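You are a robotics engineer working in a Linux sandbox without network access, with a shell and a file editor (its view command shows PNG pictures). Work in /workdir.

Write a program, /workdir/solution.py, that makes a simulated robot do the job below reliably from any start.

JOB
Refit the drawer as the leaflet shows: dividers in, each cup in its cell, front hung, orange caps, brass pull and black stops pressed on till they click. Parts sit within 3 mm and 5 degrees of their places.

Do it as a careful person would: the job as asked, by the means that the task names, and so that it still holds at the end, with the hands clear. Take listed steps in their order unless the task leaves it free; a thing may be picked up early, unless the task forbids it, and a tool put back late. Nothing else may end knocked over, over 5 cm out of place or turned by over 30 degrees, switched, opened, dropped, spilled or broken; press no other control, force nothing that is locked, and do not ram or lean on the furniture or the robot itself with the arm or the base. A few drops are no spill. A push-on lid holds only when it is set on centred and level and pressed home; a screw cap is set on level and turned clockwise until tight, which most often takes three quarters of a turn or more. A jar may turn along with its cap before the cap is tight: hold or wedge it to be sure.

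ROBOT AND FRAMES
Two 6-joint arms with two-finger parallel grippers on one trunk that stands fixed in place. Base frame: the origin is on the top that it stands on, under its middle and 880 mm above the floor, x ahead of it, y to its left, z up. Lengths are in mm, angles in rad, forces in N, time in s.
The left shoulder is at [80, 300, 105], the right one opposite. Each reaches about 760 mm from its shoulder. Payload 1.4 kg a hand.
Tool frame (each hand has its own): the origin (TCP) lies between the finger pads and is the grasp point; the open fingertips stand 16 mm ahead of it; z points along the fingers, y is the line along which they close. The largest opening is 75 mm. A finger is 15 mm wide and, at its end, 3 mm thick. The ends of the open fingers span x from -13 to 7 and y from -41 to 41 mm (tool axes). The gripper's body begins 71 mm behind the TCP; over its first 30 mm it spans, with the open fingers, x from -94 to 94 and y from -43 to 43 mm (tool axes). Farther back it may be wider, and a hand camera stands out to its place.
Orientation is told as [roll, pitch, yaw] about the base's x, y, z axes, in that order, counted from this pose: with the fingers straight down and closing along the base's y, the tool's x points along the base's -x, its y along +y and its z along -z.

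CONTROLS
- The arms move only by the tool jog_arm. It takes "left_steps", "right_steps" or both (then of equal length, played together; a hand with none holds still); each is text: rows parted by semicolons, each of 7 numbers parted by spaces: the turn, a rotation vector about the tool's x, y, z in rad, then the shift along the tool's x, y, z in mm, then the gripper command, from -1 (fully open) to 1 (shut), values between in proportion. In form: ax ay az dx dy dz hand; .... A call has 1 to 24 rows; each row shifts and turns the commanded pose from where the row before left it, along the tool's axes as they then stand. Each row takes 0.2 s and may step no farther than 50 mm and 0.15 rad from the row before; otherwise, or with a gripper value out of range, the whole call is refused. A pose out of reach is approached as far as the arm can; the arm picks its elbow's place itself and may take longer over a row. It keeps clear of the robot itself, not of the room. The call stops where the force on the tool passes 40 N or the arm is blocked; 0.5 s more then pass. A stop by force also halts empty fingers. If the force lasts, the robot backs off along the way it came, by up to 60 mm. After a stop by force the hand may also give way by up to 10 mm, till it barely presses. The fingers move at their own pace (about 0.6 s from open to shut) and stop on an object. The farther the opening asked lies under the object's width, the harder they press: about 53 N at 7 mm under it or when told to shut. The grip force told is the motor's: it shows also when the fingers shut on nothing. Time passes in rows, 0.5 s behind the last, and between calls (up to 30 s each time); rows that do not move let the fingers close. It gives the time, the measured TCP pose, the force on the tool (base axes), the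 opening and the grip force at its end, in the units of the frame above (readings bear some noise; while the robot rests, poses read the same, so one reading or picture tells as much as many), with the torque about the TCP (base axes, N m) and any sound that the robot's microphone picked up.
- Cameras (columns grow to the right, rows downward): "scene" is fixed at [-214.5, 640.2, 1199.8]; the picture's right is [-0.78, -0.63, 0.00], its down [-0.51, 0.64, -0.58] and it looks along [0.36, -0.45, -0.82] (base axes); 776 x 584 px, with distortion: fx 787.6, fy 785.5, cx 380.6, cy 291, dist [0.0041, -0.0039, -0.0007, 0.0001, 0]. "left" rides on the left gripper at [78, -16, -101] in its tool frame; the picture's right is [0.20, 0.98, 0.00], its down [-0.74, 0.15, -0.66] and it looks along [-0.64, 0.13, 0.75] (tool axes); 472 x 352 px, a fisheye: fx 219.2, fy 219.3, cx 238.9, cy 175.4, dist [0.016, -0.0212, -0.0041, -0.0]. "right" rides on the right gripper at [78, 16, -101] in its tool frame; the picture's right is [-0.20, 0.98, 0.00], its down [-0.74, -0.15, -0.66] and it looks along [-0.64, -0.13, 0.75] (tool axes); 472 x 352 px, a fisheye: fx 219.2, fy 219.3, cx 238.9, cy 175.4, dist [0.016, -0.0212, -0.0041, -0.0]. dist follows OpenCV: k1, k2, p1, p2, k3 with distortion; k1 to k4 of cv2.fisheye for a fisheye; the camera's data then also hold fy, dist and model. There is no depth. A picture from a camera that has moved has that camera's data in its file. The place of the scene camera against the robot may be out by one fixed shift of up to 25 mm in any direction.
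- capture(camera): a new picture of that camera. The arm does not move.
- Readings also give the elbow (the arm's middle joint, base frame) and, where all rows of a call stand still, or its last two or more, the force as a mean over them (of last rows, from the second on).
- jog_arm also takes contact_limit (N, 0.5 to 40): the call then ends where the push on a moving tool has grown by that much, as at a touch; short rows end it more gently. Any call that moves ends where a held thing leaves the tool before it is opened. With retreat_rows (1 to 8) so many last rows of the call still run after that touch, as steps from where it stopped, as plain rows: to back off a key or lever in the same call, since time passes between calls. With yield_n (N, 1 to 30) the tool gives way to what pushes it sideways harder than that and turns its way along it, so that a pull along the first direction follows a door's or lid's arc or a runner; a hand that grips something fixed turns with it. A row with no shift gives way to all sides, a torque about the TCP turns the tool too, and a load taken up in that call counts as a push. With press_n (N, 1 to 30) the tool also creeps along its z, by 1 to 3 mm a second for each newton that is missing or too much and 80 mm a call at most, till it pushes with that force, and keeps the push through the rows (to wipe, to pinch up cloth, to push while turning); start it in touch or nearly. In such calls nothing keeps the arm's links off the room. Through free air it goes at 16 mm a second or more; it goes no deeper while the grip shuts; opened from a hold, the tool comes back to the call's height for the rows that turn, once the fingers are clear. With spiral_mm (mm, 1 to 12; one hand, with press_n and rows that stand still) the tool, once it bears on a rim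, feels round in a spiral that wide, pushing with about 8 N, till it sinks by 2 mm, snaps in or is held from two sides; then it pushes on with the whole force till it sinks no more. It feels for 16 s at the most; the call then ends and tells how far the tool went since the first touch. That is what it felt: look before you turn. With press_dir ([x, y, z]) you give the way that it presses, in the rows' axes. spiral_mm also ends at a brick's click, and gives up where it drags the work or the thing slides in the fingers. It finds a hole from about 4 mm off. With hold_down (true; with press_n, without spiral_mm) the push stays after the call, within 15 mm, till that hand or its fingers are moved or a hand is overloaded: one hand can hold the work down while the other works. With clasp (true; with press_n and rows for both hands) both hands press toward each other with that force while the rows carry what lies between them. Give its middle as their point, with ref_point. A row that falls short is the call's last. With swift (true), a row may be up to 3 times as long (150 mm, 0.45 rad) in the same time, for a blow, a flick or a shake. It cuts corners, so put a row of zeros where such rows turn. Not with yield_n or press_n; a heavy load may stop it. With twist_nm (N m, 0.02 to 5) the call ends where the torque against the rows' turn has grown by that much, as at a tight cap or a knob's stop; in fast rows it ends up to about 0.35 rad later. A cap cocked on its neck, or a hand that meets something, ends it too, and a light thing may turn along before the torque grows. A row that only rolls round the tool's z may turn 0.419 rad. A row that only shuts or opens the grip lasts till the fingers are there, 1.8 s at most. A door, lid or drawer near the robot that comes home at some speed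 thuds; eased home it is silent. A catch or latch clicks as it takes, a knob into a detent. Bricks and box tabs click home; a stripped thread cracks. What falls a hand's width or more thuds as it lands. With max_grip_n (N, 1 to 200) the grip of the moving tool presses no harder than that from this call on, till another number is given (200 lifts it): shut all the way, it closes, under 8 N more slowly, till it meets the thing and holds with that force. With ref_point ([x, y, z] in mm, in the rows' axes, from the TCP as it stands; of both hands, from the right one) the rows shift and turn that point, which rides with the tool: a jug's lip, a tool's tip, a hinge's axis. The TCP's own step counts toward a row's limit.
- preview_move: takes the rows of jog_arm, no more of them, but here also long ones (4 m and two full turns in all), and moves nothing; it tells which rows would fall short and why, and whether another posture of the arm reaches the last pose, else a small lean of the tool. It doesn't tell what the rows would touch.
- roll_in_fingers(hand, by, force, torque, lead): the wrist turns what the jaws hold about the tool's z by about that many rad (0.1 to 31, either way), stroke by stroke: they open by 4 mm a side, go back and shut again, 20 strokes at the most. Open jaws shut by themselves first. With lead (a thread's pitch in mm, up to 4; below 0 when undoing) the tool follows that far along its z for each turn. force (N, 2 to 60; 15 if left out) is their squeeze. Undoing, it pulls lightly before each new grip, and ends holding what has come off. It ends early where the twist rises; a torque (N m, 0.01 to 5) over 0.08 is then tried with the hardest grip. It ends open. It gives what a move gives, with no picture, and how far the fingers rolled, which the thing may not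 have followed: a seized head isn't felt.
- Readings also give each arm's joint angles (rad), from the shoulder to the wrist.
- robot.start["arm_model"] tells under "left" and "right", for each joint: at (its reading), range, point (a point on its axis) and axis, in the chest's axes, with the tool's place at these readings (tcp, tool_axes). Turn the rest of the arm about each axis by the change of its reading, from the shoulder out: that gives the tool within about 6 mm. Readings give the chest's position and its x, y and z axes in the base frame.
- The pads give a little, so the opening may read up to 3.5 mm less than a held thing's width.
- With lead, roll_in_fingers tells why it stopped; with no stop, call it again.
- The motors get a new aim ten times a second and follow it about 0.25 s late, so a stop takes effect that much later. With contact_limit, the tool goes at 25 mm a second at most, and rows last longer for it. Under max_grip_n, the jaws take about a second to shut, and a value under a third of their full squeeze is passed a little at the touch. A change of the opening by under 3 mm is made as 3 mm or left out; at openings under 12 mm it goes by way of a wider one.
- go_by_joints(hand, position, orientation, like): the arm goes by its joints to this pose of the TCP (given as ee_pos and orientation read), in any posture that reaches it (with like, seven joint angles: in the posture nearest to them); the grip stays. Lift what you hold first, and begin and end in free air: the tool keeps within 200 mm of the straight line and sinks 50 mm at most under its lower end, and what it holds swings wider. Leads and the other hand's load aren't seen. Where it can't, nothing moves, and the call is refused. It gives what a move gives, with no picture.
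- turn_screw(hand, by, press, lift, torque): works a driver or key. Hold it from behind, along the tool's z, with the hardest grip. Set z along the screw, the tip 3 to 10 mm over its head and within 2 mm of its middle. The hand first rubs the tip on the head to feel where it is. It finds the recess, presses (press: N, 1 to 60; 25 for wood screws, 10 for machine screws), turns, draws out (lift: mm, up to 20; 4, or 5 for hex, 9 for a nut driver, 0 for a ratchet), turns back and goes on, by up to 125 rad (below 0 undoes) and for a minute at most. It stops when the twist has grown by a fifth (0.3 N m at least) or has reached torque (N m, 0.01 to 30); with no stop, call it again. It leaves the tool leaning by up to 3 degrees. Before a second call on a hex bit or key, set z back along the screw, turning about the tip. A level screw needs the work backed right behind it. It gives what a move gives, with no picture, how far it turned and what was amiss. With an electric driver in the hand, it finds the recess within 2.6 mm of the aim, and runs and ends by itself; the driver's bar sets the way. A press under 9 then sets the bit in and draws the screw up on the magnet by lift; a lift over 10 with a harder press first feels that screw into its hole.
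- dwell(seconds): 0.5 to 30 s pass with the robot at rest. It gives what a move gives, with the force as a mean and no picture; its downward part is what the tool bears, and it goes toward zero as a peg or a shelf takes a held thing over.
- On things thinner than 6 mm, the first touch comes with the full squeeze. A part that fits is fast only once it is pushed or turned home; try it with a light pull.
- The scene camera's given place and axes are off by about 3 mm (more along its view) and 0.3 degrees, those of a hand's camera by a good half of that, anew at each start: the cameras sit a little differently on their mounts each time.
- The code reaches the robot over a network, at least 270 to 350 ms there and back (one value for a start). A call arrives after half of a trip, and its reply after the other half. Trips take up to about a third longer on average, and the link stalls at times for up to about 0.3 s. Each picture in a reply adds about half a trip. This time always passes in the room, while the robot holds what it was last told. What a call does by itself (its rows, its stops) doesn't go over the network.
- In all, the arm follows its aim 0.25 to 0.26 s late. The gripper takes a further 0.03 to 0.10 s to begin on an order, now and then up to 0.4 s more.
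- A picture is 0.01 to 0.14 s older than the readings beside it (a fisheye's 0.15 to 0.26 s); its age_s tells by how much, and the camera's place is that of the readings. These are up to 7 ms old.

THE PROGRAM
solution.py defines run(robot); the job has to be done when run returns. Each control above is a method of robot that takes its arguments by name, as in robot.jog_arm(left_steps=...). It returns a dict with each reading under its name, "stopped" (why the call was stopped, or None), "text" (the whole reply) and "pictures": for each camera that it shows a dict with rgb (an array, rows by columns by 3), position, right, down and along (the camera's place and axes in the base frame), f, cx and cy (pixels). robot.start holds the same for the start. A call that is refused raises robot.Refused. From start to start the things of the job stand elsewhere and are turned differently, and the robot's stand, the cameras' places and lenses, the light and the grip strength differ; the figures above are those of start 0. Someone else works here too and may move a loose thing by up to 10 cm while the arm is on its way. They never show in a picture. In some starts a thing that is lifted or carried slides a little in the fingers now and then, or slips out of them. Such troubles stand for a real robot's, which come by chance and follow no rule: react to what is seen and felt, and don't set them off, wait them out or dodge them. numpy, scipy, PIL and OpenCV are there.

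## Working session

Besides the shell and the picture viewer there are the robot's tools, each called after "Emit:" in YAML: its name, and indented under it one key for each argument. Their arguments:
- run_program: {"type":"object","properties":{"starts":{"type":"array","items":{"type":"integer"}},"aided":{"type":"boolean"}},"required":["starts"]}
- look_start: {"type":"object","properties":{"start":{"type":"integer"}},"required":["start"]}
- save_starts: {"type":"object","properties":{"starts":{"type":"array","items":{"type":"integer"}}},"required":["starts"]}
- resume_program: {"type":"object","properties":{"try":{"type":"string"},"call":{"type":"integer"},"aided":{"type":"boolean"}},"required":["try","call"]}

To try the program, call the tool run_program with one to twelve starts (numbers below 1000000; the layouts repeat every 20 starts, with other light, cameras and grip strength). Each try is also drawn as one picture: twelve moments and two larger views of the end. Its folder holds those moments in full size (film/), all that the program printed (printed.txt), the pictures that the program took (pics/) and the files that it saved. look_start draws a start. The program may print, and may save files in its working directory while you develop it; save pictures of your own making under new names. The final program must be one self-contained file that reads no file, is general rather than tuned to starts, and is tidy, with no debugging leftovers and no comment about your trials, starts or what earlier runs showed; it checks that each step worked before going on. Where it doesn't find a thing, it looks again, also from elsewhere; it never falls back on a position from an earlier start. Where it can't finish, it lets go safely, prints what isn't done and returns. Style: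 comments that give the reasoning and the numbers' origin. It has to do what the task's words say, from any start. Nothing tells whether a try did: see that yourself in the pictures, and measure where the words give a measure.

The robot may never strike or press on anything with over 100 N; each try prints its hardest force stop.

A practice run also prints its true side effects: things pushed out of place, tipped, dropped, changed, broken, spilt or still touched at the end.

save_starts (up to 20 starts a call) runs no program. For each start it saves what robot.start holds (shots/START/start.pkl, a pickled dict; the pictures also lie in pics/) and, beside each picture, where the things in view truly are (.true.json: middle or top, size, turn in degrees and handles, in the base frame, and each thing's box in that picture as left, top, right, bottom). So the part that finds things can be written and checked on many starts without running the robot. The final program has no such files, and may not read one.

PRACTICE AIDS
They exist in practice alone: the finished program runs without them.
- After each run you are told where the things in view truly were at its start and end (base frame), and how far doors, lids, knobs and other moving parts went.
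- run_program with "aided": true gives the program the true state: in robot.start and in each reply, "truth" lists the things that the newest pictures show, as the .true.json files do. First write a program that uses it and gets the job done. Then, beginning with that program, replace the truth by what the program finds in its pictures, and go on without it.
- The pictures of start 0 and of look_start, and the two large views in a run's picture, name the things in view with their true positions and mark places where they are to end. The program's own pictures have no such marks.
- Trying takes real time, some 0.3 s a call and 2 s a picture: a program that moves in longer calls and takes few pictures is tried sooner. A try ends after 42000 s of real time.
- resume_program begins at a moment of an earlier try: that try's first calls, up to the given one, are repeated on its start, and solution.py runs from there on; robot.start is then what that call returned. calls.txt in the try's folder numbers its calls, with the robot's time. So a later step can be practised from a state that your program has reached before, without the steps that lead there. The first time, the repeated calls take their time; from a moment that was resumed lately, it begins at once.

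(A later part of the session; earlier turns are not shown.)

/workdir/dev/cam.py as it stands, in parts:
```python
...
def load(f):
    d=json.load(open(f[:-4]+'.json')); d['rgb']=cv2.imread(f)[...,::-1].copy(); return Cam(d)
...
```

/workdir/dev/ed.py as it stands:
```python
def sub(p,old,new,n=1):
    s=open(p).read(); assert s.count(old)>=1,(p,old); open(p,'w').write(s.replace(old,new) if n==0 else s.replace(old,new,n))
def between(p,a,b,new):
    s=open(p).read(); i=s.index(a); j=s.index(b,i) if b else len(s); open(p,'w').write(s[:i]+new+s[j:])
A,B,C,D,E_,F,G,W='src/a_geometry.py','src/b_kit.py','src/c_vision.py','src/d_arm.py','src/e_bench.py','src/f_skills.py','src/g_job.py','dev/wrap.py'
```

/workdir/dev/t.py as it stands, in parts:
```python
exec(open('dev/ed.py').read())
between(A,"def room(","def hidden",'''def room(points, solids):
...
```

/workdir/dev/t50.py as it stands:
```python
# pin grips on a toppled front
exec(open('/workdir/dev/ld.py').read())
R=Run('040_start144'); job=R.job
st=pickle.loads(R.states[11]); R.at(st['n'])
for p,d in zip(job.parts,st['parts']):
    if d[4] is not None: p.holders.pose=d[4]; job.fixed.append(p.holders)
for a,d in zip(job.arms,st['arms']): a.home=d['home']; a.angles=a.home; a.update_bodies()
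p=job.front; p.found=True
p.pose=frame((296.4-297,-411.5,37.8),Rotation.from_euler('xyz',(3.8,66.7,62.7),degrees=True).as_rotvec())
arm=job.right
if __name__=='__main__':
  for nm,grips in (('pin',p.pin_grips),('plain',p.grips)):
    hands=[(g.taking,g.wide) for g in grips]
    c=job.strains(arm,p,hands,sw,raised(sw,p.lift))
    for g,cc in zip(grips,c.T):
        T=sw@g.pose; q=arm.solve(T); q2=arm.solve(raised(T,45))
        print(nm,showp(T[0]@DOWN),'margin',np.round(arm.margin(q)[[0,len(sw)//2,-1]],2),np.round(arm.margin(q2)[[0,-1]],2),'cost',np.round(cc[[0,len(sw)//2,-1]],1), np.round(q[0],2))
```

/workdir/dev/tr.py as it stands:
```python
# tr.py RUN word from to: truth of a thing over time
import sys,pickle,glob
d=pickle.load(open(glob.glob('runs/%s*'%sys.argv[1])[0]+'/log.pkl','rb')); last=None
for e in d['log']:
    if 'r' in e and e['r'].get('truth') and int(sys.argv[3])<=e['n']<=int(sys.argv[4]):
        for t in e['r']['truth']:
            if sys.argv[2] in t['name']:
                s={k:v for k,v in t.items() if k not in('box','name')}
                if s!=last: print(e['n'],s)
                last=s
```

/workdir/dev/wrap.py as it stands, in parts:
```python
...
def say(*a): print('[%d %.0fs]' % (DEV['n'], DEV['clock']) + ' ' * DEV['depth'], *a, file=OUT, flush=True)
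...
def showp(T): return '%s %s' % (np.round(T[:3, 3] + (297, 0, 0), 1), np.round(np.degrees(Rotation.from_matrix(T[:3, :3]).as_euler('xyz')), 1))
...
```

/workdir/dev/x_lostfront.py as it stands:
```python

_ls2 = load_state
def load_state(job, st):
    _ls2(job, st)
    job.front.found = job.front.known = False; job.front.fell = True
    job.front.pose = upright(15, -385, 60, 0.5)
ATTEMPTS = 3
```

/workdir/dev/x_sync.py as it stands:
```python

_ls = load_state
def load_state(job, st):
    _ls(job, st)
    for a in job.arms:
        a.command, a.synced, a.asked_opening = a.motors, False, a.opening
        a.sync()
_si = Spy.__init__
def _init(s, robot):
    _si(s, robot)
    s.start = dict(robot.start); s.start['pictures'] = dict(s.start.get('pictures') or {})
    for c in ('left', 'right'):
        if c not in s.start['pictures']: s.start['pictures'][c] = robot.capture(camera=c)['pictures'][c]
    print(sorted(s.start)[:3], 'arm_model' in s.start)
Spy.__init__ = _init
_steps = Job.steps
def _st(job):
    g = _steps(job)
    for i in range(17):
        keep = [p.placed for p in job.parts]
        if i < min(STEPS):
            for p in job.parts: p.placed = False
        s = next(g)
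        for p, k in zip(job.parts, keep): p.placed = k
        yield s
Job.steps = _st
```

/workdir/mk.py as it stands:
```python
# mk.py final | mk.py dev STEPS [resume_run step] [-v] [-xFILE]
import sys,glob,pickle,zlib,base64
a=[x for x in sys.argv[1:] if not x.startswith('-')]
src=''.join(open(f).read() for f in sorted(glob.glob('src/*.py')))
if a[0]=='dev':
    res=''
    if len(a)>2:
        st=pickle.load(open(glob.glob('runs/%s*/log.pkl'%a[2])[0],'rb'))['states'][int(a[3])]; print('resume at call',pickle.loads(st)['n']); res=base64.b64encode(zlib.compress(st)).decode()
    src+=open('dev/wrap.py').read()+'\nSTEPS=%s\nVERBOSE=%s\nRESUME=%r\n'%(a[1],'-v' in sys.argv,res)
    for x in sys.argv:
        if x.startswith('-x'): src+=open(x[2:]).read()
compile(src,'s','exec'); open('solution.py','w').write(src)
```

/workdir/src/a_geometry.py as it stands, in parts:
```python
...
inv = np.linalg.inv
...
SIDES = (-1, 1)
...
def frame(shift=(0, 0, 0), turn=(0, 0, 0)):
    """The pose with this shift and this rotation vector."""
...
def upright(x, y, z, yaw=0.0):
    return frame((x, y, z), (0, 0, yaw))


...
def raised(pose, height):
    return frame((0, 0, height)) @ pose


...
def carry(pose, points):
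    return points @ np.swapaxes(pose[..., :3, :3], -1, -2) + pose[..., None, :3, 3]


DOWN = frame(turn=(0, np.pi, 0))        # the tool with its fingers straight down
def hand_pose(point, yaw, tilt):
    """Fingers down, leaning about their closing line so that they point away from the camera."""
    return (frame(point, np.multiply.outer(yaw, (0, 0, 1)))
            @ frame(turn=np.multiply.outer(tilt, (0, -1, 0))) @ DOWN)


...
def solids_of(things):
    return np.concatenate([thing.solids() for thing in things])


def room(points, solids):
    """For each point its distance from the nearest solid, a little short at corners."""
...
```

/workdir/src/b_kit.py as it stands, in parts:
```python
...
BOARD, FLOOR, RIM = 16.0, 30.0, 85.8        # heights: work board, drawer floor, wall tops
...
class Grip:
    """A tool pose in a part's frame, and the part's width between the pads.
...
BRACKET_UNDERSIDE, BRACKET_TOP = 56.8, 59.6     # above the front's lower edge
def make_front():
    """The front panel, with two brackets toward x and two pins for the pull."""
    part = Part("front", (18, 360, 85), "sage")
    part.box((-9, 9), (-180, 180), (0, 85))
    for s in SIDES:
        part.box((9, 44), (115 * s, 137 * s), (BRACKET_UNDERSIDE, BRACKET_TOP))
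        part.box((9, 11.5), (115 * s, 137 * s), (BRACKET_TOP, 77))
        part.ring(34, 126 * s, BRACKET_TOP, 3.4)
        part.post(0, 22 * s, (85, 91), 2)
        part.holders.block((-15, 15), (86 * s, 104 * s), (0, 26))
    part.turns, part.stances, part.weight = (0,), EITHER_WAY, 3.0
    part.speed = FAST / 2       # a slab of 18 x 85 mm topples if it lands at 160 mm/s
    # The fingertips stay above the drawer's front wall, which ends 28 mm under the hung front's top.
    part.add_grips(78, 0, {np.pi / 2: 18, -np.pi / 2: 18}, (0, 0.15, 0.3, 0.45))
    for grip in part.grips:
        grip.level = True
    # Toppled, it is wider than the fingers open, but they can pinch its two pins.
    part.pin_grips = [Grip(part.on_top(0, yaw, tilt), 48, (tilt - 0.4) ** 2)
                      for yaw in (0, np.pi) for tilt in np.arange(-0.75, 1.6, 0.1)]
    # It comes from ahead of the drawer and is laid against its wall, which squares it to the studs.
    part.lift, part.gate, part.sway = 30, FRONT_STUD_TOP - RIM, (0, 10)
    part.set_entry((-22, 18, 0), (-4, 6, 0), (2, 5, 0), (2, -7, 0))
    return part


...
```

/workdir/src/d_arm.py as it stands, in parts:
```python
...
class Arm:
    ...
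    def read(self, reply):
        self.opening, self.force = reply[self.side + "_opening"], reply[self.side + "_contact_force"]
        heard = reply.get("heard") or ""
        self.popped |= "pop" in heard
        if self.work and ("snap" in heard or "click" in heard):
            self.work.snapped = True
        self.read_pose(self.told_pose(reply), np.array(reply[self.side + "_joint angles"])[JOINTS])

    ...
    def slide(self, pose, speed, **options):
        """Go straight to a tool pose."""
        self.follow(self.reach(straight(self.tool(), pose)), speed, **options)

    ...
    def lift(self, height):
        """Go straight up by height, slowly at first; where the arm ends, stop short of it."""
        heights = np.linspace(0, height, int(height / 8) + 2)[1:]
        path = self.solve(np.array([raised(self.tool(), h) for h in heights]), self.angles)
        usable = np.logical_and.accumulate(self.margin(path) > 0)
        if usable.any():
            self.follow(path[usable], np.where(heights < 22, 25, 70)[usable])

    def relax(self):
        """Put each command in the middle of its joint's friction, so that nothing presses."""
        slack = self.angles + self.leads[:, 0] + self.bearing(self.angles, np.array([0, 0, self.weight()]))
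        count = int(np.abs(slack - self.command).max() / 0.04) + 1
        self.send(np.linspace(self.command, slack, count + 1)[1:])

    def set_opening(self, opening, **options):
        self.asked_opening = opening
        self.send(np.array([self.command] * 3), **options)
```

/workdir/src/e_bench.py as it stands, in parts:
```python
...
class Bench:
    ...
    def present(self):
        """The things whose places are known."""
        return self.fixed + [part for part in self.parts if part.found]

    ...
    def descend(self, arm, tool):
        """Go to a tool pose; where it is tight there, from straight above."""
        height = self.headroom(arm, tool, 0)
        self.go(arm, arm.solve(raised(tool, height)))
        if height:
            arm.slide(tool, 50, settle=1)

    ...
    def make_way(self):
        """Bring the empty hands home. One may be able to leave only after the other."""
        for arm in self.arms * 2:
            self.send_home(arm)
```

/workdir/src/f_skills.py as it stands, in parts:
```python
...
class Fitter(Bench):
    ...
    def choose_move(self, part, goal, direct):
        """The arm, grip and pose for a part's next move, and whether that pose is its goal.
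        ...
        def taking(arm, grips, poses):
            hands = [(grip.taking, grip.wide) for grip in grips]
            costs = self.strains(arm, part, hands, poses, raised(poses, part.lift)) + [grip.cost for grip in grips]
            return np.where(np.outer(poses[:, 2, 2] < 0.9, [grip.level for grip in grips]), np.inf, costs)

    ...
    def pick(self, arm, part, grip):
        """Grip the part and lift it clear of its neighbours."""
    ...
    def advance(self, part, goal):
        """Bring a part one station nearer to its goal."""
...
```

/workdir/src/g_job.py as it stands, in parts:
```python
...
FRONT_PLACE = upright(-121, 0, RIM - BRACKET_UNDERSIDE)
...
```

```bash
cd /workdir; grep -v "look" runs/044_start144/out.txt | cut -c1-170 | sed -n 8,70p;  python3 dev/tr.py 044_start144 front 0 9999 | cut -c1-200 | head -30
```

```text
[541 1140s]   DETECT front None
[541 1140s]  DETECT toppled True [ 296.5 -411.5   37.8] [ 3.9 67.  62.9]
[542 1140s] grip right front pick [ 341.5 -338.1   82.1] [ 1.5  6.9 59.5] w 48 place [ 341.8 -375.1  112.5] [  0.  -60.2 -46.1] RELAY
[542 1140s] PICK front
[543 1172s]  opening r 68 -> 67.7
[544 1172s]  route r to [ 341.5 -338.1  120.1] [ 1.5  6.9 59.5] ok
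[547 1179s]  search front 1 fit 0.57 moved [-0.05 -0.11  0.26 -3.07  0.37  1.09] at [ 296.4 -411.6   38.1] [ 3.8 67.2 62.8]
[550 1187s]  opening r 0 -> 0.0
[550 1187s] SETBACK the fingers missed the front
[552 1190s] route r to [ 294.1 -300.9  159.4] [-0.1 -5.7  0.2] ok
[553 1194s] FIND front
[554 1196s]  opening r 0 -> 0.0
[555 1196s]  route r to [ 287.2 -271.8  155.2] [ -0.  -10.8  10. ] ok
[558 1198s]  route r to [ 294.2 -257.3  147.9] [ 0.  -1.1  2.6] ok
[561 1202s]  route r to [ 245.  -257.6  146.7] [-0.  -9.  12.5] ok
[564 1206s]  route r to [ 293.8 -300.8  159.4] [-0.  -5.7  0.1] ok
[565 1209s]   DETECT front None
[565 1209s]  DETECT toppled True [ 298.3 -412.8   35.6] [ 4.9 63.9 62.4]
[566 1209s] grip right front pick [ 343.7 -343.6   84.3] [ 2.1 -1.9 58. ] w 48 place [ 376.2 -375.5  111.8] [ -0.  -65.9 -51.3] RELAY
[566 1209s] PICK front
[567 1241s]  opening r 68 -> 67.7
[568 1241s]  route r to [ 343.7 -343.6  123.7] [ 2.1 -1.9 58. ] ok
[571 1248s]  search front 1 fit 0.56 moved [0.34 0.24 0.17 2.56 1.28 2.12] at [ 298.6 -412.6   35.7] [ 5.2 63.8 62.8]
[574 1257s]  opening r 0 -> 46.9
[574 1257s]  headroom 30 -> 40
[575 1260s] SET_DOWN
[576 1260s]  route r to [ 376.7 -376.1  143.7] [ -0.  -66.3 -51.3] ok
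[580 1275s]  measure front 1 fit 0.59 moved [  1.28  -1.23  -0.48 -14.68 -11.38   1.73] at [ 378.9 -380.4   32. ] [ -0.8  -0.  -50.8]
[581 1280s]  follow r push 0 err [ -3  -1  -4 -26  18 -19] xyz [  2.7  -3.5   6.3 -19.1 -18.   -9.3] z 17.5 Fz 2
[581 1280s]  RELEASE
[583 1283s]   opening r 57 -> 57.1
[585 1286s]  search front 1 fit 0.43 moved [-3.84  1.61  0.43 -2.52  4.86  2.32] at [ 381.5 -385.2   16.4] [ -0.3   0.1 -51.7]
[586 1286s] route r to [ 293.7 -300.7  159.5] [ 0.  -5.7  0.2] ok
[588 1293s] grip right front pick [ 381.8 -385.    94.4] [ 0.1 -8.3 38.3] w 18 place [176.   0. 107.] [ 0.  -8.6 90. ] final
[588 1293s] PICK front
[589 1295s]  opening r 38 -> 38.1
[590 1295s]  route r to [ 381.8 -385.   143.6] [ 0.1 -8.3 38.3] ok
[593 1302s]  search front 1 fit 0.54 moved [ 1.45  2.11 -0.02  1.05 -4.57 -1.4 ] at [ 382.9 -383.1   16.4] [ -0.1  -0.1 -51.8]
[596 1310s]  opening r 0 -> 17.7
[597 1313s] INSERT
[598 1313s]  route r to [154.    0.2 135.9] [-0.  -8.5 90. ] ok
[601 1328s]  measure front 1 fit 0.46 moved [-0.15 -1.15  0.19 -2.87  5.95 -0.94] at [151.   -1.6  58.4] [-0.4  0.5 -0.2]
[602 1330s]  opening l 0 -> 0.0
[603 1330s]  route l to [332.8  79.5 140.3] [  0.   -5.6 -92.7] ok
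[606 1340s]  ALIGN
[609 1343s]   measure front 2 fit 0.41 moved [-0.44  0.88  1.52  0.49  6.81  6.86] at [170.5   2.1  47.5] [0.  0.5 0.7]
[609 1343s]   search front 2 fit 0.41 moved [-0.03  0.07  0.05  0.41  0.88 -0.06] at [170.5   2.2  47.5] [0.  0.6 0.7]
[609 1343s]   search front 2 fit 0.44 moved [-0.    0.2  -0.76  2.5  -7.8  -2.69] at [170.5   2.3  46.7] [0.1 0.1 0.5]
[612 1349s]   measure front 2 fit 0.36 moved [-0.09 -0.73 -0.54 -7.88  2.64  1.81] at [170.8   0.   45.9] [-0.7  0.1  0.1]
[612 1349s]   search front 2 fit 0.41 moved [  0.11   0.35  -0.82   6.1  -10.53  -4.27] at [171.    0.4  45.1] [-0.3 -0.5 -0.1]
[612 1349s]   search front 2 fit 0.41 moved [ 0.19  0.15 -0.08 -0.14  0.9  -4.19] at [171.1   0.5  45. ] [-0.3 -0.4 -0.3]
[615 1356s]   measure front 2 fit 0.39 moved [ 0.2   0.01  0.43  0.58 -1.62  0.19] at [173.9  -0.4  48.6] [-0.1 -0.2  0. ]
[615 1356s]   search front 2 fit 0.39 moved [ 0.09  0.36  0.08  2.14  2.35 -3.42] at [174.   -0.   48.7] [ 0.  -0.  -0.2]
[615 1356s]   search front 2 fit 0.39 moved [-0.09  0.4   0.14  0.27  0.55  0.14] at [173.8   0.   48.7] [-0.1 -0.1  0. ]
[618 1362s]   measure front 2 fit 0.39 moved [ 0.   -0.24  0.1   0.85  1.58  1.03] at [172.3  -0.   47.9] [0.  0.1 0.1]
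[618 1362s]   search front 2 fit 0.39 moved [-0.01  0.06  0.01  0.3   0.51 -0.27] at [172.3   0.   47.9] [0.1 0.2 0.1]
[618 1362s]   search front 2 fit 0.41 moved [ 0.05  0.67  0.11  0.99 -1.07 -0.95] at [172.3   0.6  48. ] [0.1 0.1 0.1]
[619 1370s]   follow r push 0 err [ 4 -4  0  5 -1  1] xyz [-2.1 -0.5  1.1 -0.9  2.   3.5] z 36.3 Fz -1
[621 1370s]   measure front 2 fit 0.40 moved [ 0.03 -0.14 -0.31 -6.31  4.13 -2.02] at [175.8  -0.5  35.6] [-0.5  0.4  0.1]
[621 1370s]   search front 2 fit 0.41 moved [-0.01 -0.04  0.05 -0.01  0.05 -0.29] at [175.8  -0.6  35.7] [-0.5  0.4  0.1]
[621 1370s]   search front 2 fit 0.41 moved [ 0.13  0.05  0.37 -1.13 -4.78 -5.07] at [175.9  -0.5  36. ] [-0.5  0.1 -0.2]
[622 1376s]   follow r push 1.5 err [ 3  0 -1  6  3 -1] xyz [-1.  -1.   0.3 -5.7 -0.6  3.9] z 29.3 Fz 1
[622 1376s]  SINK True offset [-0.94 -1.39  0.29] [ 1.31 -0.74  1.32 -0.73]
0 {'centre': [321.0, -370.0, 39.0], 'size': [360.0, 53.0, 92.0], 'yaw': -31.0, 'tilt': 67, 'foot_top_z': [-8.0, 86.0]}
550 {'centre': [324.0, -372.0, 40.0], 'size': [360.0, 53.0, 92.0], 'yaw': -32.0, 'tilt': 63, 'foot_top_z': [-12.0, 91.0]}
572 {'centre': [324.0, -372.0, 40.0], 'size': [360.0, 53.0, 92.0], 'yaw': -32.0, 'tilt': 64, 'foot_top_z': [-11.0, 91.0]}
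574 {'centre': [326.0, -373.0, 40.0], 'size': [360.0, 53.0, 92.0], 'yaw': -32.0, 'tilt': 63, 'foot_top_z': [-12.0, 91.0]}
575 {'centre': [327.0, -372.0, 78.0], 'size': [360.0, 53.0, 92.0], 'yaw': -32.0, 'tilt': 62, 'foot_top_z': [25.0, 131.0]}
576 {'centre': [327.0, -372.0, 78.0], 'size': [360.0, 53.0, 92.0], 'yaw': -32.0, 'tilt': 62, 'foot_top_z': [26.0, 131.0]}
577 {'centre': [318.0, -388.0, 164.0], 'size': [360.0, 53.0, 92.0], 'yaw': -118.0, 'tilt': 22, 'foot_top_z': [67.0, 261.0]}
578 {'centre': [391.0, -393.0, 87.0], 'size': [360.0, 53.0, 92.0], 'yaw': -141.0, 'tilt': 1, 'foot_top_z': [39.0, 135.0]}
579 {'centre': [391.0, -393.0, 77.0], 'size': [360.0, 53.0, 92.0], 'yaw': -141.0, 'tilt': 1, 'foot_top_z': [29.0, 124.0]}
580 {'centre': [390.0, -393.0, 76.0], 'size': [360.0, 53.0, 92.0], 'yaw': -141.0, 'tilt': 1, 'foot_top_z': [29.0, 124.0]}
581 {'centre': [393.0, -398.0, 62.0], 'size': [360.0, 53.0, 92.0], 'yaw': -142.0, 'tilt': 1, 'foot_top_z': [16.0, 108.0]}
582 {'centre': [394.0, -398.0, 62.0], 'size': [360.0, 53.0, 92.0], 'yaw': -142.0, 'tilt': 1, 'foot_top_z': [16.0, 108.0]}
583 {'centre': [393.0, -397.0, 62.0], 'size': [360.0, 53.0, 92.0], 'yaw': -142.0, 'tilt': 0, 'foot_top_z': [16.0, 108.0]}
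596 {'centre': [393.0, -398.0, 62.0], 'size': [360.0, 53.0, 92.0], 'yaw': -142.0, 'tilt': 0, 'foot_top_z': [16.0, 108.0]}
597 {'centre': [392.0, -397.0, 92.0], 'size': [360.0, 53.0, 92.0], 'yaw': -142.0, 'tilt': 1, 'foot_top_z': [45.0, 139.0]}
598 {'centre': [393.0, -397.0, 93.0], 'size': [360.0, 53.0, 92.0], 'yaw': -142.0, 'tilt': 1, 'foot_top_z': [46.0, 140.0]}
599 {'centre': [182.0, -231.0, 167.0], 'size': [360.0, 53.0, 92.0], 'yaw': -85.0, 'tilt': 31, 'foot_top_z': [51.0, 283.0]}
600 {'centre': [170.0, -1.0, 103.0], 'size': [360.0, 53.0, 92.0], 'yaw': -90.0, 'tilt': 1, 'foot_top_z': [57.0, 150.0]}
601 {'centre': [169.0, -1.0, 103.0], 'size': [360.0, 53.0, 92.0], 'yaw': -90.0, 'tilt': 1, 'foot_top_z': [57.0, 150.0]}
602 {'centre': [169.0, 0.0, 104.0], 'size': [360.0, 53.0, 92.0], 'yaw': -90.0, 'tilt': 1, 'foot_top_z': [57.0, 150.0]}
603 {'centre': [169.0, 0.0, 104.0], 'size': [360.0, 53.0, 92.0], 'yaw': -90.0, 'tilt': 1, 'foot_top_z': [58.0, 150.0]}
604 {'centre': [169.0, 0.0, 104.0], 'size': [360.0, 53.0, 92.0], 'yaw': -90.0, 'tilt': 0, 'foot_top_z': [58.0, 150.0]}
605 {'centre': [169.0, 1.0, 104.0], 'size': [360.0, 53.0, 92.0], 'yaw': -90.0, 'tilt': 0, 'foot_top_z': [58.0, 150.0]}
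607 {'centre': [189.0, 2.0, 91.0], 'size': [360.0, 53.0, 92.0], 'yaw': -90.0, 'tilt': 0, 'foot_top_z': [45.0, 138.0]}
609 {'centre': [189.0, 2.0, 91.0], 'size': [360.0, 53.0, 92.0], 'yaw': -90.0, 'tilt': 0, 'foot_top_z': [44.0, 138.0]}
610 {'centre': [189.0, 1.0, 90.0], 'size': [360.0, 53.0, 92.0], 'yaw': -90.0, 'tilt': 0, 'foot_top_z': [44.0, 136.0]}
613 {'centre': [192.0, 0.0, 93.0], 'size': [360.0, 53.0, 92.0], 'yaw': -90.0, 'tilt': 0, 'foot_top_z': [47.0, 139.0]}
616 {'centre': [190.0, 1.0, 92.0], 'size': [360.0, 53.0, 92.0], 'yaw': -90.0, 'tilt': 0, 'foot_top_z': [46.0, 139.0]}
618 {'centre': [190.0, 0.0, 92.0], 'size': [360.0, 53.0, 92.0], 'yaw': -90.0, 'tilt': 0, 'foot_top_z': [46.0, 139.0]}
619 {'centre': [194.0, 0.0, 81.0], 'size': [360.0, 53.0, 92.0], 'yaw': -90.0, 'tilt': 0, 'foot_top_z': [34.0, 127.0]}
```

```bash
cd /workdir; cp -r src src_bak13; for s in 134 136 138 140 143 145; do python3 - $s <<'E'
import sys,pickle,glob
d=pickle.load(open('runs/040_start%s/log.pkl'%sys.argv[1],'rb')); last=None; out=[]
for e in d['log']:
    if 'r' in e and e['r'].get('truth'):
        for t in e['r']['truth']:
            if 'front' in t['name'] and t['centre'][2]>95 and abs(t['centre'][1])>8:
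                s=(*[int(v) for v in t['centre']],int(t['yaw']),t['tilt'])
                if s!=last: out.append(s)
                last=s
print(sys.argv[1],out)
E
grep "grip .* front" runs/040_start$s/out.txt | cut -c1-160; done
```

```text
134 [(339, -394, 104, 0, 1), (340, -394, 104, 0, 1), (353, -377, 99, -83, 4), (329, -390, 105, -105, 0), (327, -388, 105, -105, 1), (328, -388, 106, -105, 1), (157, -184, 131, -85, 4)]
[475 949s] grip right front pick [ 339.9 -410.9   94.7] [-0.  -8.7 -0.1] w 18 place [ 311.2 -383.7   94. ] [   0.    -8.6 -105.3] RELAY
[498 1014s] grip right front pick [ 311.5 -384.6   94. ] [-0.2 -8.6 74.7] w 18 place [176.   0. 107.] [ 0.  -8.6 90. ] final
136 [(339, -393, 107, 0, 0), (336, -380, 108, -86, 1), (334, -393, 108, -107, 1), (333, -392, 105, -107, 0), (152, -189, 140, -92, 5)]
[480 931s] grip right front pick [ 339.9 -410.6   94.1] [-0.2 -8.4 -0.1] w 18 place [ 315.4 -389.3   94. ] [   0.    -8.6 -106.9] RELAY
[503 996s] grip right front pick [ 316.6 -387.6   94. ] [-0.1 -8.6 73.3] w 18 place [176.   0. 107.] [ 0.  -8.6 90. ] final
138 [(339, -394, 106, 0, 1), (359, -381, 104, -100, 0), (356, -376, 104, -100, 0), (357, -376, 104, -100, 0), (178, -226, 140, -106, 16)]
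[465 910s] grip right front pick [ 339.5 -411.3   95.1] [-0.   0.1 -0.1] w 18 place [ 340.9 -376.6   94. ] [  0.   -0.  -99.7] RELAY
[487 970s] grip right front pick [ 341.8 -374.8   94. ] [-0.2 -0.1 80.3] w 18 place [176.   0. 107.] [ 0. -0. 90.] final
140 [(338, -393, 106, 0, 1), (354, -374, 100, -84, 4), (356, -386, 105, -104, 0), (356, -384, 106, -103, 0), (356, -384, 107, -103, 0), (155, -175, 130, -78, 8)]
[475 925s] grip right front pick [ 339.2 -410.8   94.3] [-0.2 -8.6 -0.2] w 18 place [ 338.3 -382.1   94. ] [   0.    -8.6 -103.2] RELAY
[498 989s] grip right front pick [ 339.7 -379.8   94.1] [-0.1 -8.6 77.1] w 18 place [176.   0. 107.] [ 0.  -8.6 90. ] final
143 [(339, -393, 108, 0, 0), (339, -394, 108, 0, 0), (339, -366, 100, -82, 1), (316, -379, 109, -98, 0), (315, -378, 106, -98, 0), (180, -195, 142, -82, 12)]
[461 891s] grip right front pick [ 338.6 -411.2   94.4] [-0.1 -8.5 -0.4] w 18 place [ 298.9 -376.4   94. ] [  0.   -8.6 -98.7] RELAY
[483 959s] grip right front pick [ 297.5 -376.2   94.1] [-0.2 -0.  81.3] w 18 place [176.   0. 107.] [ 0. -0. 90.] final
145 [(340, -394, 107, 0, 1), (328, -384, 108, -95, 2), (322, -387, 105, -102, 0), (323, -384, 106, -102, 1), (165, -201, 139, -99, 10)]
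[480 958s] grip right front pick [ 340.  -411.4   94.3] [-0.  -0.2 -0.1] w 18 place [ 303.6 -383.6   94. ] [   0.   -0. -102.] RELAY
[502 1019s] grip right front pick [ 304.7 -381.2   94. ] [-0.2 -0.  77.9] w 18 place [176.   0. 107.] [ 0. -0. 90.] final
```

```bash
cd /workdir; cat > dev/t53.py <<'E'
# coverage: toppled fronts along its way
__name__='x'
exec(open('/workdir/dev/t50.py').read())
rng=np.random.default_rng(int(sys.argv[1])); n=0
way=np.array([(340,-410,90),(330,-385,45),(320,-380,-12),(250,-300,-8),(165,-200,0),(150,-100,0),(150,0,0)],float)
fixed=solids_of([t for t in job.present() if t is not p and t is not p.holders and not (isinstance(t,Part) and not t.placed)])
while n<int(sys.argv[2]):
    s=rng.uniform(0,len(way)-1); x,y,yaw=[np.interp(s,range(len(way)),c) for c in way.T]+rng.normal(size=3)*(15,15,8)
    tilt=rng.choice([58,-90]); e=frame((np.sign(tilt)*9,0,0))
    P=upright(x-297,y,0,np.radians(yaw))@e@frame(turn=(0,np.radians(tilt),0))@inv(e)
    for h in range(-2,40):
        if room(carry(raised(P,h),p.skin),fixed).min()>-0.5: break
    else: continue
    p.pose=raised(P,h); p.found=True; n+=1; t=time.time()
    for g in p.grips+p.pin_grips: pass
    try:
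        a,g,pose,fin=job.choose_move(p,FRONT_PLACE,True)
        print('(%.0f %.0f %d) yaw %.0f tilt %d:'%(x,y,h,yaw,tilt),a.side,g.width,showp(p.pose@g.taking@DOWN),'->',showp(pose),showp(pose@g.pose@DOWN)[-22:],fin,'%.0fs'%(time.time()-t),flush=True)
    except Setback as e: print('(%.0f %.0f %d) yaw %.0f tilt %d:'%(x,y,h,yaw,tilt),'NONE',flush=True)
E
(OMP_NUM_THREADS=1 python3 dev/t53.py 1 14 > v/c1.txt &  OMP_NUM_THREADS=1 python3 dev/t53.py 2 14 > v/c2.txt; wait); cat v/c1.txt v/c2.txt | sed 's/  */ /g' | sort -k7,7 -k2,2n
```

```text
(331 -380 16) yaw -4 tilt -90: NONE
(186 -124 32) yaw 5 tilt -90: right 48 [ 79.3 -134.2 47.3] [ -0. 41.3 -174.7] -> [ 413.5 -334.8 16. ] [ 0. 0. -125.9] 9] [ 0. -48.7 54.1] False 17s
(142 -117 0) yaw -4 tilt -90: NONE
(149 -111 16) yaw 6 tilt -90: right 48 [ 42.7 -122.1 31.3] [ -0. 41.3 -173.8] -> [ 417.7 -340.7 16. ] [ 0. 0. -129.1] 9] [ 0. -48.7 50.9] False 16s
(153 -106 0) yaw 2 tilt -90: NONE
(154 -3 16) yaw -2 tilt -90: NONE
(339 -398 16) yaw 77 tilt 58: right 48 [ 358.1 -316. 80.9] [ 0. 9.3 76.7] -> [ 332. -360. 16.] [ 0. 0. -19.4] 9] [ -0. -48.7 -19.4] False 16s
(316 -388 16) yaw -7 tilt 58: right 48 [ 397.4 -398.3 80.8] [ 0. -7.9 -7. ] -> [ 374.9 -381.1 16. ] [ 0. 0. -54.4] 8] [ -0. -65.9 -54.4] False 14s
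(319 -384 16) yaw 68 tilt 58: right 48 [ 350.4 -307.1 80.9] [ 0. 3.6 67.8] -> [ 311. -359.1 16. ] [ 0. 0. -25.5] 2] [ 0. -54.4 -25.5] False 14s
(324 -384 16) yaw 30 tilt 58: right 48 [ 395.1 -342.4 80.9] [ 0. -2.2 30.2] -> [ 355.2 -380.6 16. ] [ 0. 0. -42.9] 5] [ 0. -60.2 -42.9] False 12s
(324 -378 16) yaw 0 tilt 58: right 48 [ 405.9 -377.1 80.8] [ 0. -7.9 0.4] -> [ 384.4 -387. 16. ] [ 0. 0. -50.7] 8] [ 0. -65.9 -50.7] False 12s
(327 -378 16) yaw 24 tilt 58: right 48 [ 401.6 -344.6 80.9] [ 0. -2.2 24.2] -> [ 354. -378.1 16. ] [ 0. 0. -40.8] 5] [ 0. -60.2 -40.8] False 12sTraceback (most recent call last):
  File "/workdir/dev/t53.py", line 17, in <module>
    a,g,pose,fin=job.choose_move(p,FRONT_PLACE,True)
                 ~~~~~~~~~~~~~~~^^^^^^^^^^^^^^^^^^^^
  File "<string>", line 1688, in choose_move
  File "<string>", line 1675, in ways_to_take
  File "<string>", line 1624, in snags
  File "<string>", line 1146, in set_opening
  File "<string>", line 1030, in send
AttributeError: 'Fake' object has no attribute 'jog_arm'
Traceback (most recent call last):
  File "/workdir/dev/t53.py", line 17, in <module>
    a,g,pose,fin=job.choose_move(p,FRONT_PLACE,True)
                 ~~~~~~~~~~~~~~~^^^^^^^^^^^^^^^^^^^^
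  File "<string>", line 1688, in choose_move
  File "<string>", line 1675, in ways_to_take
  File "<string>", line 1624, in snags
  File "<string>", line 1146, in set_opening
  File "<string>", line 1030, in send
AttributeError: 'Fake' object has no attribute 'jog_arm'
```

```bash
cd /workdir; for r in 026_start78 026_start85 033_start127; do echo $r; python3 dev/tr.py $r front 400 9999 | awk '{print}' | cut -c1-130 | sed "s/'size': \[360.0, 53.0, 92.0\], //" | tail -4; done; ls runs | cut -c1-3 | sort | uniq -c | awk '$1>5' | tr '\n' ' '
```

```text
026_start78
687 {'centre': [309.0, -276.0, 104.0], 'yaw': 82.0, 'tilt': 15, 'foot_top_z': [13.0, 194.0]}
688 {'centre': [314.0, -282.0, 110.0], 'yaw': 83.0, 'tilt': 19, 'foot_top_z': [13.0, 208.0]}
690 {'centre': [350.0, -297.0, 79.0], 'yaw': 95.0, 'tilt': 89, 'foot_top_z': [7.0, 151.0]}
731 {'centre': [351.0, -295.0, 79.0], 'yaw': 94.0, 'tilt': 90, 'foot_top_z': [8.0, 151.0]}
026_start85
546 {'centre': [397.0, -410.0, 55.0], 'yaw': -41.0, 'tilt': 37, 'foot_top_z': [-69.0, 178.0]}
547 {'centre': [398.0, -411.0, 52.0], 'yaw': -38.0, 'tilt': 38, 'foot_top_z': [-75.0, 179.0]}
548 {'centre': [218.0, -495.0, -849.0], 'yaw': 160.0, 'tilt': 109, 'foot_top_z': [-890.0, -809.0]}
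549 {'centre': [226.0, -475.0, -864.0], 'yaw': 160.0, 'tilt': 59, 'foot_top_z': [-910.0, -817.0]}
033_start127
536 {'centre': [337.0, -394.0, 106.0], 'yaw': 0.0, 'tilt': 0, 'foot_top_z': [59.0, 153.0]}
537 {'centre': [338.0, -394.0, 106.0], 'yaw': 0.0, 'tilt': 0, 'foot_top_z': [59.0, 153.0]}
538 {'centre': [319.0, -603.0, -786.0], 'yaw': 142.0, 'tilt': 54, 'foot_top_z': [-846.0, -725.0]}
539 {'centre': [332.0, -589.0, -853.0], 'yaw': 141.0, 'tilt': 90, 'foot_top_z': [-880.0, -827.0]}
     12 016       8 017       6 020       8 023      12 025      12 026      12 029      12 033      12 034      12 035      12 040 
```

```bash
cd /workdir; python3 - <<'E'
exec(open('dev/ed.py').read())
for f in (B,F,G): sub(f,'pin_grips','rescue_grips',0)
sub(B,'''                      for yaw in (0, np.pi) for tilt in np.arange(-0.75, 1.6, 0.1)]
''','''                      for yaw in (0, np.pi) for tilt in np.arange(-0.75, 1.6, 0.1)]
    # On its face it offers its brackets, though far from its middle.
    for s, yaw, lean in itertools.product(SIDES, (0, np.pi), np.arange(0, 1.2, 0.1)):
        pose = hand_pose((28, 126 * s, BRACKET_TOP), yaw, (lean - np.pi / 2) * np.cos(yaw)) @ frame((0, 0, -6))
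        part.rescue_grips.append(Grip(pose, 22, 2))
''')
sub('dev/t53.py','pin_grips','rescue_grips')
sub('dev/t53.py','tilt=rng.choice([58,-90])','tilt=int(sys.argv[3])')
sub('dev/t53.py','rng=np','Arm.set_opening=lambda *a,**k:None; rng=np')
E
(OMP_NUM_THREADS=1 python3 dev/t53.py 1 10 -90 > v/c1.txt &  OMP_NUM_THREADS=1 python3 dev/t53.py 2 10 -90 > v/c2.txt; wait); cat v/c1.txt v/c2.txt | sed 's/  */ /g' | sort -k2,2n
```

```text
(328 -402 16) yaw 52 tilt -90: right 48 [ 261.8 -485.1 31.8] [ 0. 35.6 -128.2] -> [ 421.7 -354.4 16. ] [ 0. 0. -127.7] 2] [ -0. -54.4 52.3] False 41s
(328 -389 16) yaw 0 tilt -90: right 22 [ 255.1 -514.7 57.2] [ -0. -45.8 0. ] -> [ 438.9 -356. 16. ] [ 0. 0. -116.5] [ 0. 44.2 -116.5] False 29s
(316 -388 16) yaw -7 tilt -90: right 22 [ 228.3 -504.5 56.7] [ -0. -51.6 -7. ] -> [ 442.1 -361.8 16. ] [ 0. 0. -113.5] [ 0. 38.4 -113.5] False 32s
(327 -388 16) yaw 42 tilt -90: right 22 [ 357.9 -529.7 57.2] [ 0. -45.8 42.4] -> [ 436.9 -348.9 16. ] [ 0. 0. -116.4] [ 0. 44.2 -116.4] False 42s
(318 -387 16) yaw -6 tilt -90: right 22 [ 231.7 -505. 56.7] [ 0. -51.6 -6. ] -> [ 432. -349. 16.] [ 0. 0. -114.3] [ 0. 38.4 -114.3] False 29s
(311 -381 0) yaw 62 tilt -90: right 22 [ 166. -385.9 42. ] [ 0. 34.4 -117.9] -> [ 346.6 -387.9 16. ] [ 0. 0. -152.4] ] [ 0. -55.6 27.6] False 34s
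(351 -379 16) yaw 51 tilt -90: right 48 [ 284.3 -463. 31.3] [ 0. 41.3 -128.5] -> [ 417.3 -338.8 16. ] [ 0. 0. -132.1] 9] [ -0. -48.7 47.9] False 45s
(318 -369 16) yaw -8 tilt -90: right 22 [ 227. -483. 57.2] [ 0. -45.8 -8.4] -> [ 418.7 -365. 16. ] [ 0. 0. -121.2] [ 0. 44.2 -121.2] False 32s
(315 -367 16) yaw 5 tilt -90: right 22 [ 254.6 -499.5 57.2] [ -0. -45.8 5.5] -> [ 432. -349. 16.] [ 0. 0. -114.3] [ -0. 44.2 -114.3] False 36s
(334 -354 16) yaw 38 tilt -90: right 22 [ 353.4 -498.1 57.6] [ -0. 40.1 -142.3] -> [ 421.5 -359.8 16. ] [ 0. 0. -126.3] 5] [ 0. -49.9 53.7] False 41s
(175 -189 16) yaw 2 tilt -90: right 48 [ 67.8 -193.2 31.3] [ 0. 41.3 -177.7] -> [ 421.1 -350.8 16. ] [ 0. 0. -126.4] 9] [ 0. -48.7 53.6] False 20s
(177 -188 16) yaw 11 tilt -90: right 48 [ 72.8 -207.5 31.8] [ -0. 35.6 -169.4] -> [ 424.7 -347.1 16. ] [ 0. 0. -126.1] 2] [ 0. -54.4 53.9] False 28s
(153 -130 16) yaw 8 tilt -90: right 48 [ 48.1 -145.3 31.8] [ 0. 35.6 -171.9] -> [ 412.8 -334.6 16. ] [ 0. 0. -127.4] 2] [ 0. -54.4 52.6] False 22s
(186 -124 32) yaw 5 tilt -90: right 48 [ 79.3 -134.2 47.3] [ -0. 41.3 -174.7] -> [ 361.8 -390.4 16. ] [ 0. 0. -150.7] 9] [ 0. -48.7 29.3] False 24s
(145 -105 16) yaw -9 tilt -90: NONE
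(165 -103 16) yaw -7 tilt -90: NONE
(140 -90 16) yaw -8 tilt -90: NONE
(168 -60 16) yaw 8 tilt -90: right 22 [ 115.5 -194.7 58.5] [ -0. 22.9 -172. ] -> [ 412.6 -332.5 16. ] [ 0. 0. -125.1] 9] [ -0. -67.1 54.9] False 22s
(122 -26 0) yaw -3 tilt -90: right 22 [ 42.4 -147.2 42. ] [ -0. 34.4 176.6] -> [ 413.5 -334.8 16. ] [ 0. 0. -125.9] ] [ 0. -55.6 54.1] False 49s
(141 -18 16) yaw -7 tilt -90: right 22 [ 53.8 -133.7 58. ] [ -0. 34.4 172.9] -> [ 418.3 -365.8 16. ] [ 0. 0. -121.5] ] [ 0. -55.6 58.5] False 56s
```

```bash
cd /workdir; cat > dev/x_flat.py <<'E'

ATTEMPTS = 6
_install = Fitter.install
def _flat(self, part, goal):
    if not getattr(part, 'toppled', 0):
        arm = self.right
        while not (part.found and part.pose[2, 2] > 0.95): self.advance(part, goal)
        self.make_way()
        _, grip, _, _ = self.choose_move(part, goal, True)
        self.pick(arm, part, grip)
        pose = FLAT_AT @ frame((-9, 0, 0)) @ frame(turn=(0, -0.4, 0)) @ frame((9, 0, 0))
        self.descend(arm, raised(pose, 30) @ inv(arm.in_hand))
        arm.slide(raised(pose, -2) @ inv(arm.in_hand), 30, free=False)
        arm.load = None; arm.relax(); arm.set_opening(75, max_grip_n=200); arm.lift(60)
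        part.toppled = 1; part.found = False; part.fell = True; say('TOPPLED', showp(part.pose))
    return _install(self, part, goal)
Fitter.install = _flat
FLAT_AT = upright(395 - 297, -385, BOARD, np.radians(-10))
E
python3 mk.py dev '(11,)' 040_start144 11 -xdev/x_sync.py -xdev/x_lostfront.py -xdev/x_flat.py
```

```text
resume at call 527
```

Emit:
resume_program:
  try: "040_start144"
  call: 547
  aided: true

```text
start 144: the program ran to its end; ended at 1435 s after 124 calls; force stops 0; side effects: none; picture: runs/045_start144/film.png
truly, at the start (base frame, mm): long divider middle [330.0, 408.0, 34.0], turned 0.0 degrees; long divider middle [330.0, 371.0, 34.0], turned 0.0 degrees; short divider middle [285.0, 334.0, 34.0], turned 0.0 degrees; short divider middle [285.0, 297.0, 34.0], turned 0.0 degrees; short divider middle [285.0, 260.0, 34.0], turned 0.0 degrees; short divider middle [285.0, 223.0, 34.0], turned 0.0 degrees; sage drawer front panel middle [340.0, -393.0, 62.0], turned 0.0 degrees; red insert cup middle [315.0, -309.0, 42.0], turned -90.0 degrees; blue insert cup middle [315.0, -227.0, 42.0], turned -90.0 degrees; yellow insert cup middle [407.0, -244.0, 42.0], turned -90.0 degrees; white insert cup middle [395.0, -315.0, 42.0], turned -99.0 degrees; brass edge pull middle [183.0, -292.0, 30.0], turned -90.0 degrees; locking cap middle [250.0, -213.0, 24.0], turned -90.0 degrees; rubber stop middle [250.0, -306.0, 23.0], turned -90.0 degrees; locking cap middle [250.0, -259.0, 24.0], turned -90.0 degrees; rubber stop middle [193.0, -213.0, 23.0], turned -90.0 degrees
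truly, at the end (base frame, mm): long divider middle [263.0, 0.0, 48.0], turned -90.0 degrees; long divider middle [331.0, 0.0, 48.0], turned -90.0 degrees; short divider middle [297.0, 90.0, 48.0], turned 0.0 degrees; short divider middle [297.0, -30.0, 48.0], turned 0.0 degrees; short divider middle [297.0, -90.0, 48.0], turned 0.0 degrees; short divider middle [296.0, 30.0, 48.0], turned 0.0 degrees; sage drawer front panel middle [193.0, -1.0, 74.0], turned -90.0 degrees; red insert cup middle [298.0, 61.0, 56.0], turned -90.0 degrees; blue insert cup middle [365.0, 0.0, 56.0], turned -90.0 degrees; yellow insert cup middle [298.0, -60.0, 56.0], turned -90.0 degrees; white insert cup middle [229.0, 1.0, 56.0], turned -91.0 degrees; brass edge pull middle [185.0, -288.0, 30.0], turned -91.0 degrees; rubber stop middle [250.0, -306.0, 23.0], turned -90.0 degrees; locking cap middle [250.0, -259.0, 24.0], turned -90.0 degrees; maple drawer carcass middle [297.0, 0.0, 62.0], turned -90.0 degrees; drawer work board middle [385.0, 0.0, 31.0], turned -90.0 degrees
['arm_model', 'chest axes', 'chest position'] True
```

```bash
cd /workdir; grep  "grip \|TOPP\|DETECT\|SETB\|opening r 0 -> [1-9]\|SET_D\|SINK" runs/045_start144/out.txt | cut -c1-170 ;  python3 dev/tr.py 045_start144 front 575 630 | sed "s/'size': \[360.0, 53.0, 92.0\], //" | cut -c1-200 | head -30
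```

```text
[541 1141s]   DETECT front None
[541 1141s]  DETECT toppled True [ 296.4 -411.6   37.9] [ 3.9 67.1 62.8]
[542 1141s] grip right front pick [ 341.4 -338.1   82.1] [ 1.5  6.9 59.4] w 48 place [ 341.8 -375.1  112.5] [  0.  -60.2 -46.1] RELAY
[550 1188s]  opening r 0 -> 46.9
[551 1191s] SET_DOWN
[564 1223s] grip right front pick [ 351.4 -382.    94.5] [-0.1 -8.5 42.9] w 18 place [176.   0. 107.] [ 0.  -8.6 90. ] final
[572 1240s]  opening r 0 -> 17.7
[580 1261s] TOPPLED [ 396.9 -386.1   19.9] [ -0.3 -22.9 -10. ]
[594 1281s]   DETECT front None
[594 1281s]  DETECT toppled True [ 391.6 -383.8   25.1] [ 166.1  -89.  -175.4]
[595 1281s] grip right front pick [ 308.1 -498.    56.1] [  0.3 -41.1  -9.5] w 22 place [ 305.2 -316.7   79.5] [   0.    49.9 -122.9] RELAY
[603 1328s]  opening r 0 -> 21.4
[604 1332s] SET_DOWN
[619 1370s] grip right front pick [ 429.  -355.9   94.3] [ -0.1 -17.2 -33. ] w 18 place [176.   0. 107.] [  0.  -17.2  90. ] final
[627 1387s]  opening r 0 -> 17.7
[644 1428s]  SINK True offset [-0.61 -1.67  0.77] [1.43 0.06 1.47 0.11]
575 {'centre': [392.0, -382.0, 157.0], 'yaw': -100.0, 'tilt': 22, 'foot_top_z': [104.0, 210.0]}
576 {'centre': [392.0, -381.0, 93.0], 'yaw': -99.0, 'tilt': 22, 'foot_top_z': [37.0, 149.0]}
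577 {'centre': [396.0, -385.0, 69.0], 'yaw': -100.0, 'tilt': 23, 'foot_top_z': [16.0, 121.0]}
579 {'centre': [377.0, -381.0, 68.0], 'yaw': -100.0, 'tilt': 43, 'foot_top_z': [16.0, 119.0]}
580 {'centre': [347.0, -376.0, 43.0], 'yaw': -100.0, 'tilt': 90, 'foot_top_z': [16.0, 69.0]}
603 {'centre': [346.0, -378.0, 43.0], 'yaw': -99.0, 'tilt': 90, 'foot_top_z': [16.0, 69.0]}
604 {'centre': [347.0, -384.0, 123.0], 'yaw': -99.0, 'tilt': 91, 'foot_top_z': [88.0, 157.0]}
605 {'centre': [347.0, -385.0, 123.0], 'yaw': -99.0, 'tilt': 91, 'foot_top_z': [88.0, 157.0]}
606 {'centre': [340.0, -355.0, 147.0], 'yaw': 175.0, 'tilt': 31, 'foot_top_z': [61.0, 232.0]}
607 {'centre': [411.0, -371.0, 96.0], 'yaw': 146.0, 'tilt': 5, 'foot_top_z': [36.0, 156.0]}
608 {'centre': [410.0, -372.0, 76.0], 'yaw': 146.0, 'tilt': 5, 'foot_top_z': [16.0, 136.0]}
609 {'centre': [412.0, -372.0, 69.0], 'yaw': 147.0, 'tilt': 4, 'foot_top_z': [12.0, 126.0]}
611 {'centre': [420.0, -370.0, 62.0], 'yaw': 147.0, 'tilt': 1, 'foot_top_z': [16.0, 108.0]}
613 {'centre': [420.0, -370.0, 62.0], 'yaw': 147.0, 'tilt': 0, 'foot_top_z': [16.0, 108.0]}
628 {'centre': [417.0, -370.0, 88.0], 'yaw': 147.0, 'tilt': 1, 'foot_top_z': [40.0, 136.0]}
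629 {'centre': [418.0, -370.0, 88.0], 'yaw': 147.0, 'tilt': 1, 'foot_top_z': [41.0, 136.0]}
630 {'centre': [232.0, -149.0, 165.0], 'yaw': -109.0, 'tilt': 4, 'foot_top_z': [107.0, 224.0]}
```

```bash
cd /workdir; cp src/*.py src_bak13/; for d in runs/0{29,33,34,35,40}_start*; do if grep -q Traceback $d/out.txt; then echo "$d: $(grep SETBACK $d/out.txt | sed 's/.*SETBACK //' | cut -c1-50 | sort | uniq -c | tr '\n' ';' | sed 's/  */ /g')"; fi; done; python3 dev/tr.py 035_start132 pull 830 9999 | tail -3 | cut -c1-150;  python3 dev/tr.py 035_start131 stop 1050 1200 | tail -12 | cut -c1-150; python3 dev/tr.py 029_start96 white 410 9999 | tail -2 | cut -c1-150; echo; for d in runs/0{34,35,40}_start*; do grep SETBACK $d/out.txt | sed 's/.*SETBACK //' | cut -c1-48; done | sort | uniq -c | sort -rn | head -20
```

```text
runs/029_start87:  12 no grip on the black stop can be reached; 1 the blue cup is not where it was;
runs/029_start88:  3 no grip on the long divider can be reached; 1 the long divider is not where it was; 1 the right arm is held up; 11 the short divider does not go in;
runs/029_start92:  1 the right arm finds no clear way; 11 the right arm stopped: no reach;
runs/029_start96:  2 the fingers do not come down over the white cup; 5 the fingers missed the white cup; 1 the right arm stopped: stopped in row 8 (right han; 2 the white cup cannot be found; 2 the white cup is not where it was;
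runs/033_start127:  10 the front cannot be found; 1 the front is not where it was; 1 the right arm stopped: stopped in row 7 (right han;
runs/034_start115:  12 the right arm stopped: no reach;
runs/035_start122:  11 no grip on the orange cap can be reached; 2 the right arm stopped: no reach; 1 the right arm stopped: stopped in row 11 (right ha; 1 the white cup is not where it was;
runs/035_start132:  11 no grip on the brass pull can be reached; 1 the right arm stopped: stopped in row 12 (right ha;
runs/040_start144:  11 the front cannot be found; 1 the right arm stopped: stopped in row 11 (right ha; 1 the right arm stopped: stopped in row 24 (right ha;
845 {'centre': [299.0, -297.0, 24.0], 'size': [72.0, 41.0, 16.0], 'yaw': -85.0, 'tilt': 0, 'foot_top_z': [16.0, 32.0]}
846 {'centre': [298.0, -297.0, 63.0], 'size': [72.0, 41.0, 16.0], 'yaw': -85.0, 'tilt': 0, 'foot_top_z': [55.0, 71.0]}
848 {'centre': [425.0, -239.0, 24.0], 'size': [72.0, 41.0, 16.0], 'yaw': -102.0, 'tilt': 0, 'foot_top_z': [16.0, 32.0]}
1195 {'centre': [404.0, -120.0, 93.0], 'size': [18.0, 18.0, 14.0], 'yaw': -41.0, 'tilt': 0, 'foot_top_z': [86.0, 100.0]}
1195 {'centre': [64.0, -163.0, 7.0], 'size': [18.0, 18.0, 14.0], 'yaw': 11.0, 'tilt': 0, 'foot_top_z': [0.0, 14.0]}
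1196 {'centre': [404.0, -120.0, 93.0], 'size': [18.0, 18.0, 14.0], 'yaw': -41.0, 'tilt': 0, 'foot_top_z': [86.0, 100.0]}
1196 {'centre': [64.0, -163.0, 7.0], 'size': [18.0, 18.0, 14.0], 'yaw': 11.0, 'tilt': 0, 'foot_top_z': [0.0, 14.0]}
1197 {'centre': [404.0, -120.0, 93.0], 'size': [18.0, 18.0, 14.0], 'yaw': -41.0, 'tilt': 0, 'foot_top_z': [86.0, 100.0]}
1197 {'centre': [64.0, -163.0, 7.0], 'size': [18.0, 18.0, 14.0], 'yaw': 11.0, 'tilt': 0, 'foot_top_z': [0.0, 14.0]}
1198 {'centre': [404.0, -120.0, 93.0], 'size': [18.0, 18.0, 14.0], 'yaw': -41.0, 'tilt': 0, 'foot_top_z': [86.0, 100.0]}
1198 {'centre': [64.0, -163.0, 7.0], 'size': [18.0, 18.0, 14.0], 'yaw': 11.0, 'tilt': 0, 'foot_top_z': [0.0, 14.0]}
1199 {'centre': [404.0, -120.0, 93.0], 'size': [18.0, 18.0, 14.0], 'yaw': -41.0, 'tilt': 0, 'foot_top_z': [86.0, 100.0]}
1199 {'centre': [64.0, -163.0, 7.0], 'size': [18.0, 18.0, 14.0], 'yaw': 11.0, 'tilt': 0, 'foot_top_z': [0.0, 14.0]}
1200 {'centre': [404.0, -120.0, 93.0], 'size': [18.0, 18.0, 14.0], 'yaw': -41.0, 'tilt': 0, 'foot_top_z': [86.0, 100.0]}
1200 {'centre': [64.0, -163.0, 7.0], 'size': [18.0, 18.0, 14.0], 'yaw': 11.0, 'tilt': 0, 'foot_top_z': [0.0, 14.0]}
425 {'centre': [405.0, -326.0, 117.0], 'size': [52.0, 60.0, 52.0], 'yaw': -90.0, 'tilt': 0, 'foot_top_z': [91.0, 143.0]}
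427 {'centre': [347.0, -258.0, 41.0], 'size': [52.0, 60.0, 52.0], 'yaw': -143.0, 'tilt': 88, 'foot_top_z': [14.0, 68.0]}

     23 the right arm stopped: no reach
     11 the front cannot be found
     11 no grip on the orange cap can be reached
     11 no grip on the brass pull can be reached
      7 the left arm stopped: stopped in row 4 (left han
      5 the left arm stopped: stopped in row 3 (left han
      4 the white cup is not where it was
      3 the red cup is not where it was
      3 the long divider does not go in
      2 the white cup does not go in
      2 the right arm stopped: stopped in row 11 (right 
      2 the right arm cannot reach
      2 the orange cap is not where it was
      2 the blue cup is not where it was
      1 the yellow cup is not where it was
      1 the right arm stopped: stopped in row 9 (right h
      1 the right arm stopped: stopped in row 24 (right 
      1 the right arm stopped: stopped in row 12 (right 
      1 the right arm finds no clear way
      1 the orange cap does not go in
```

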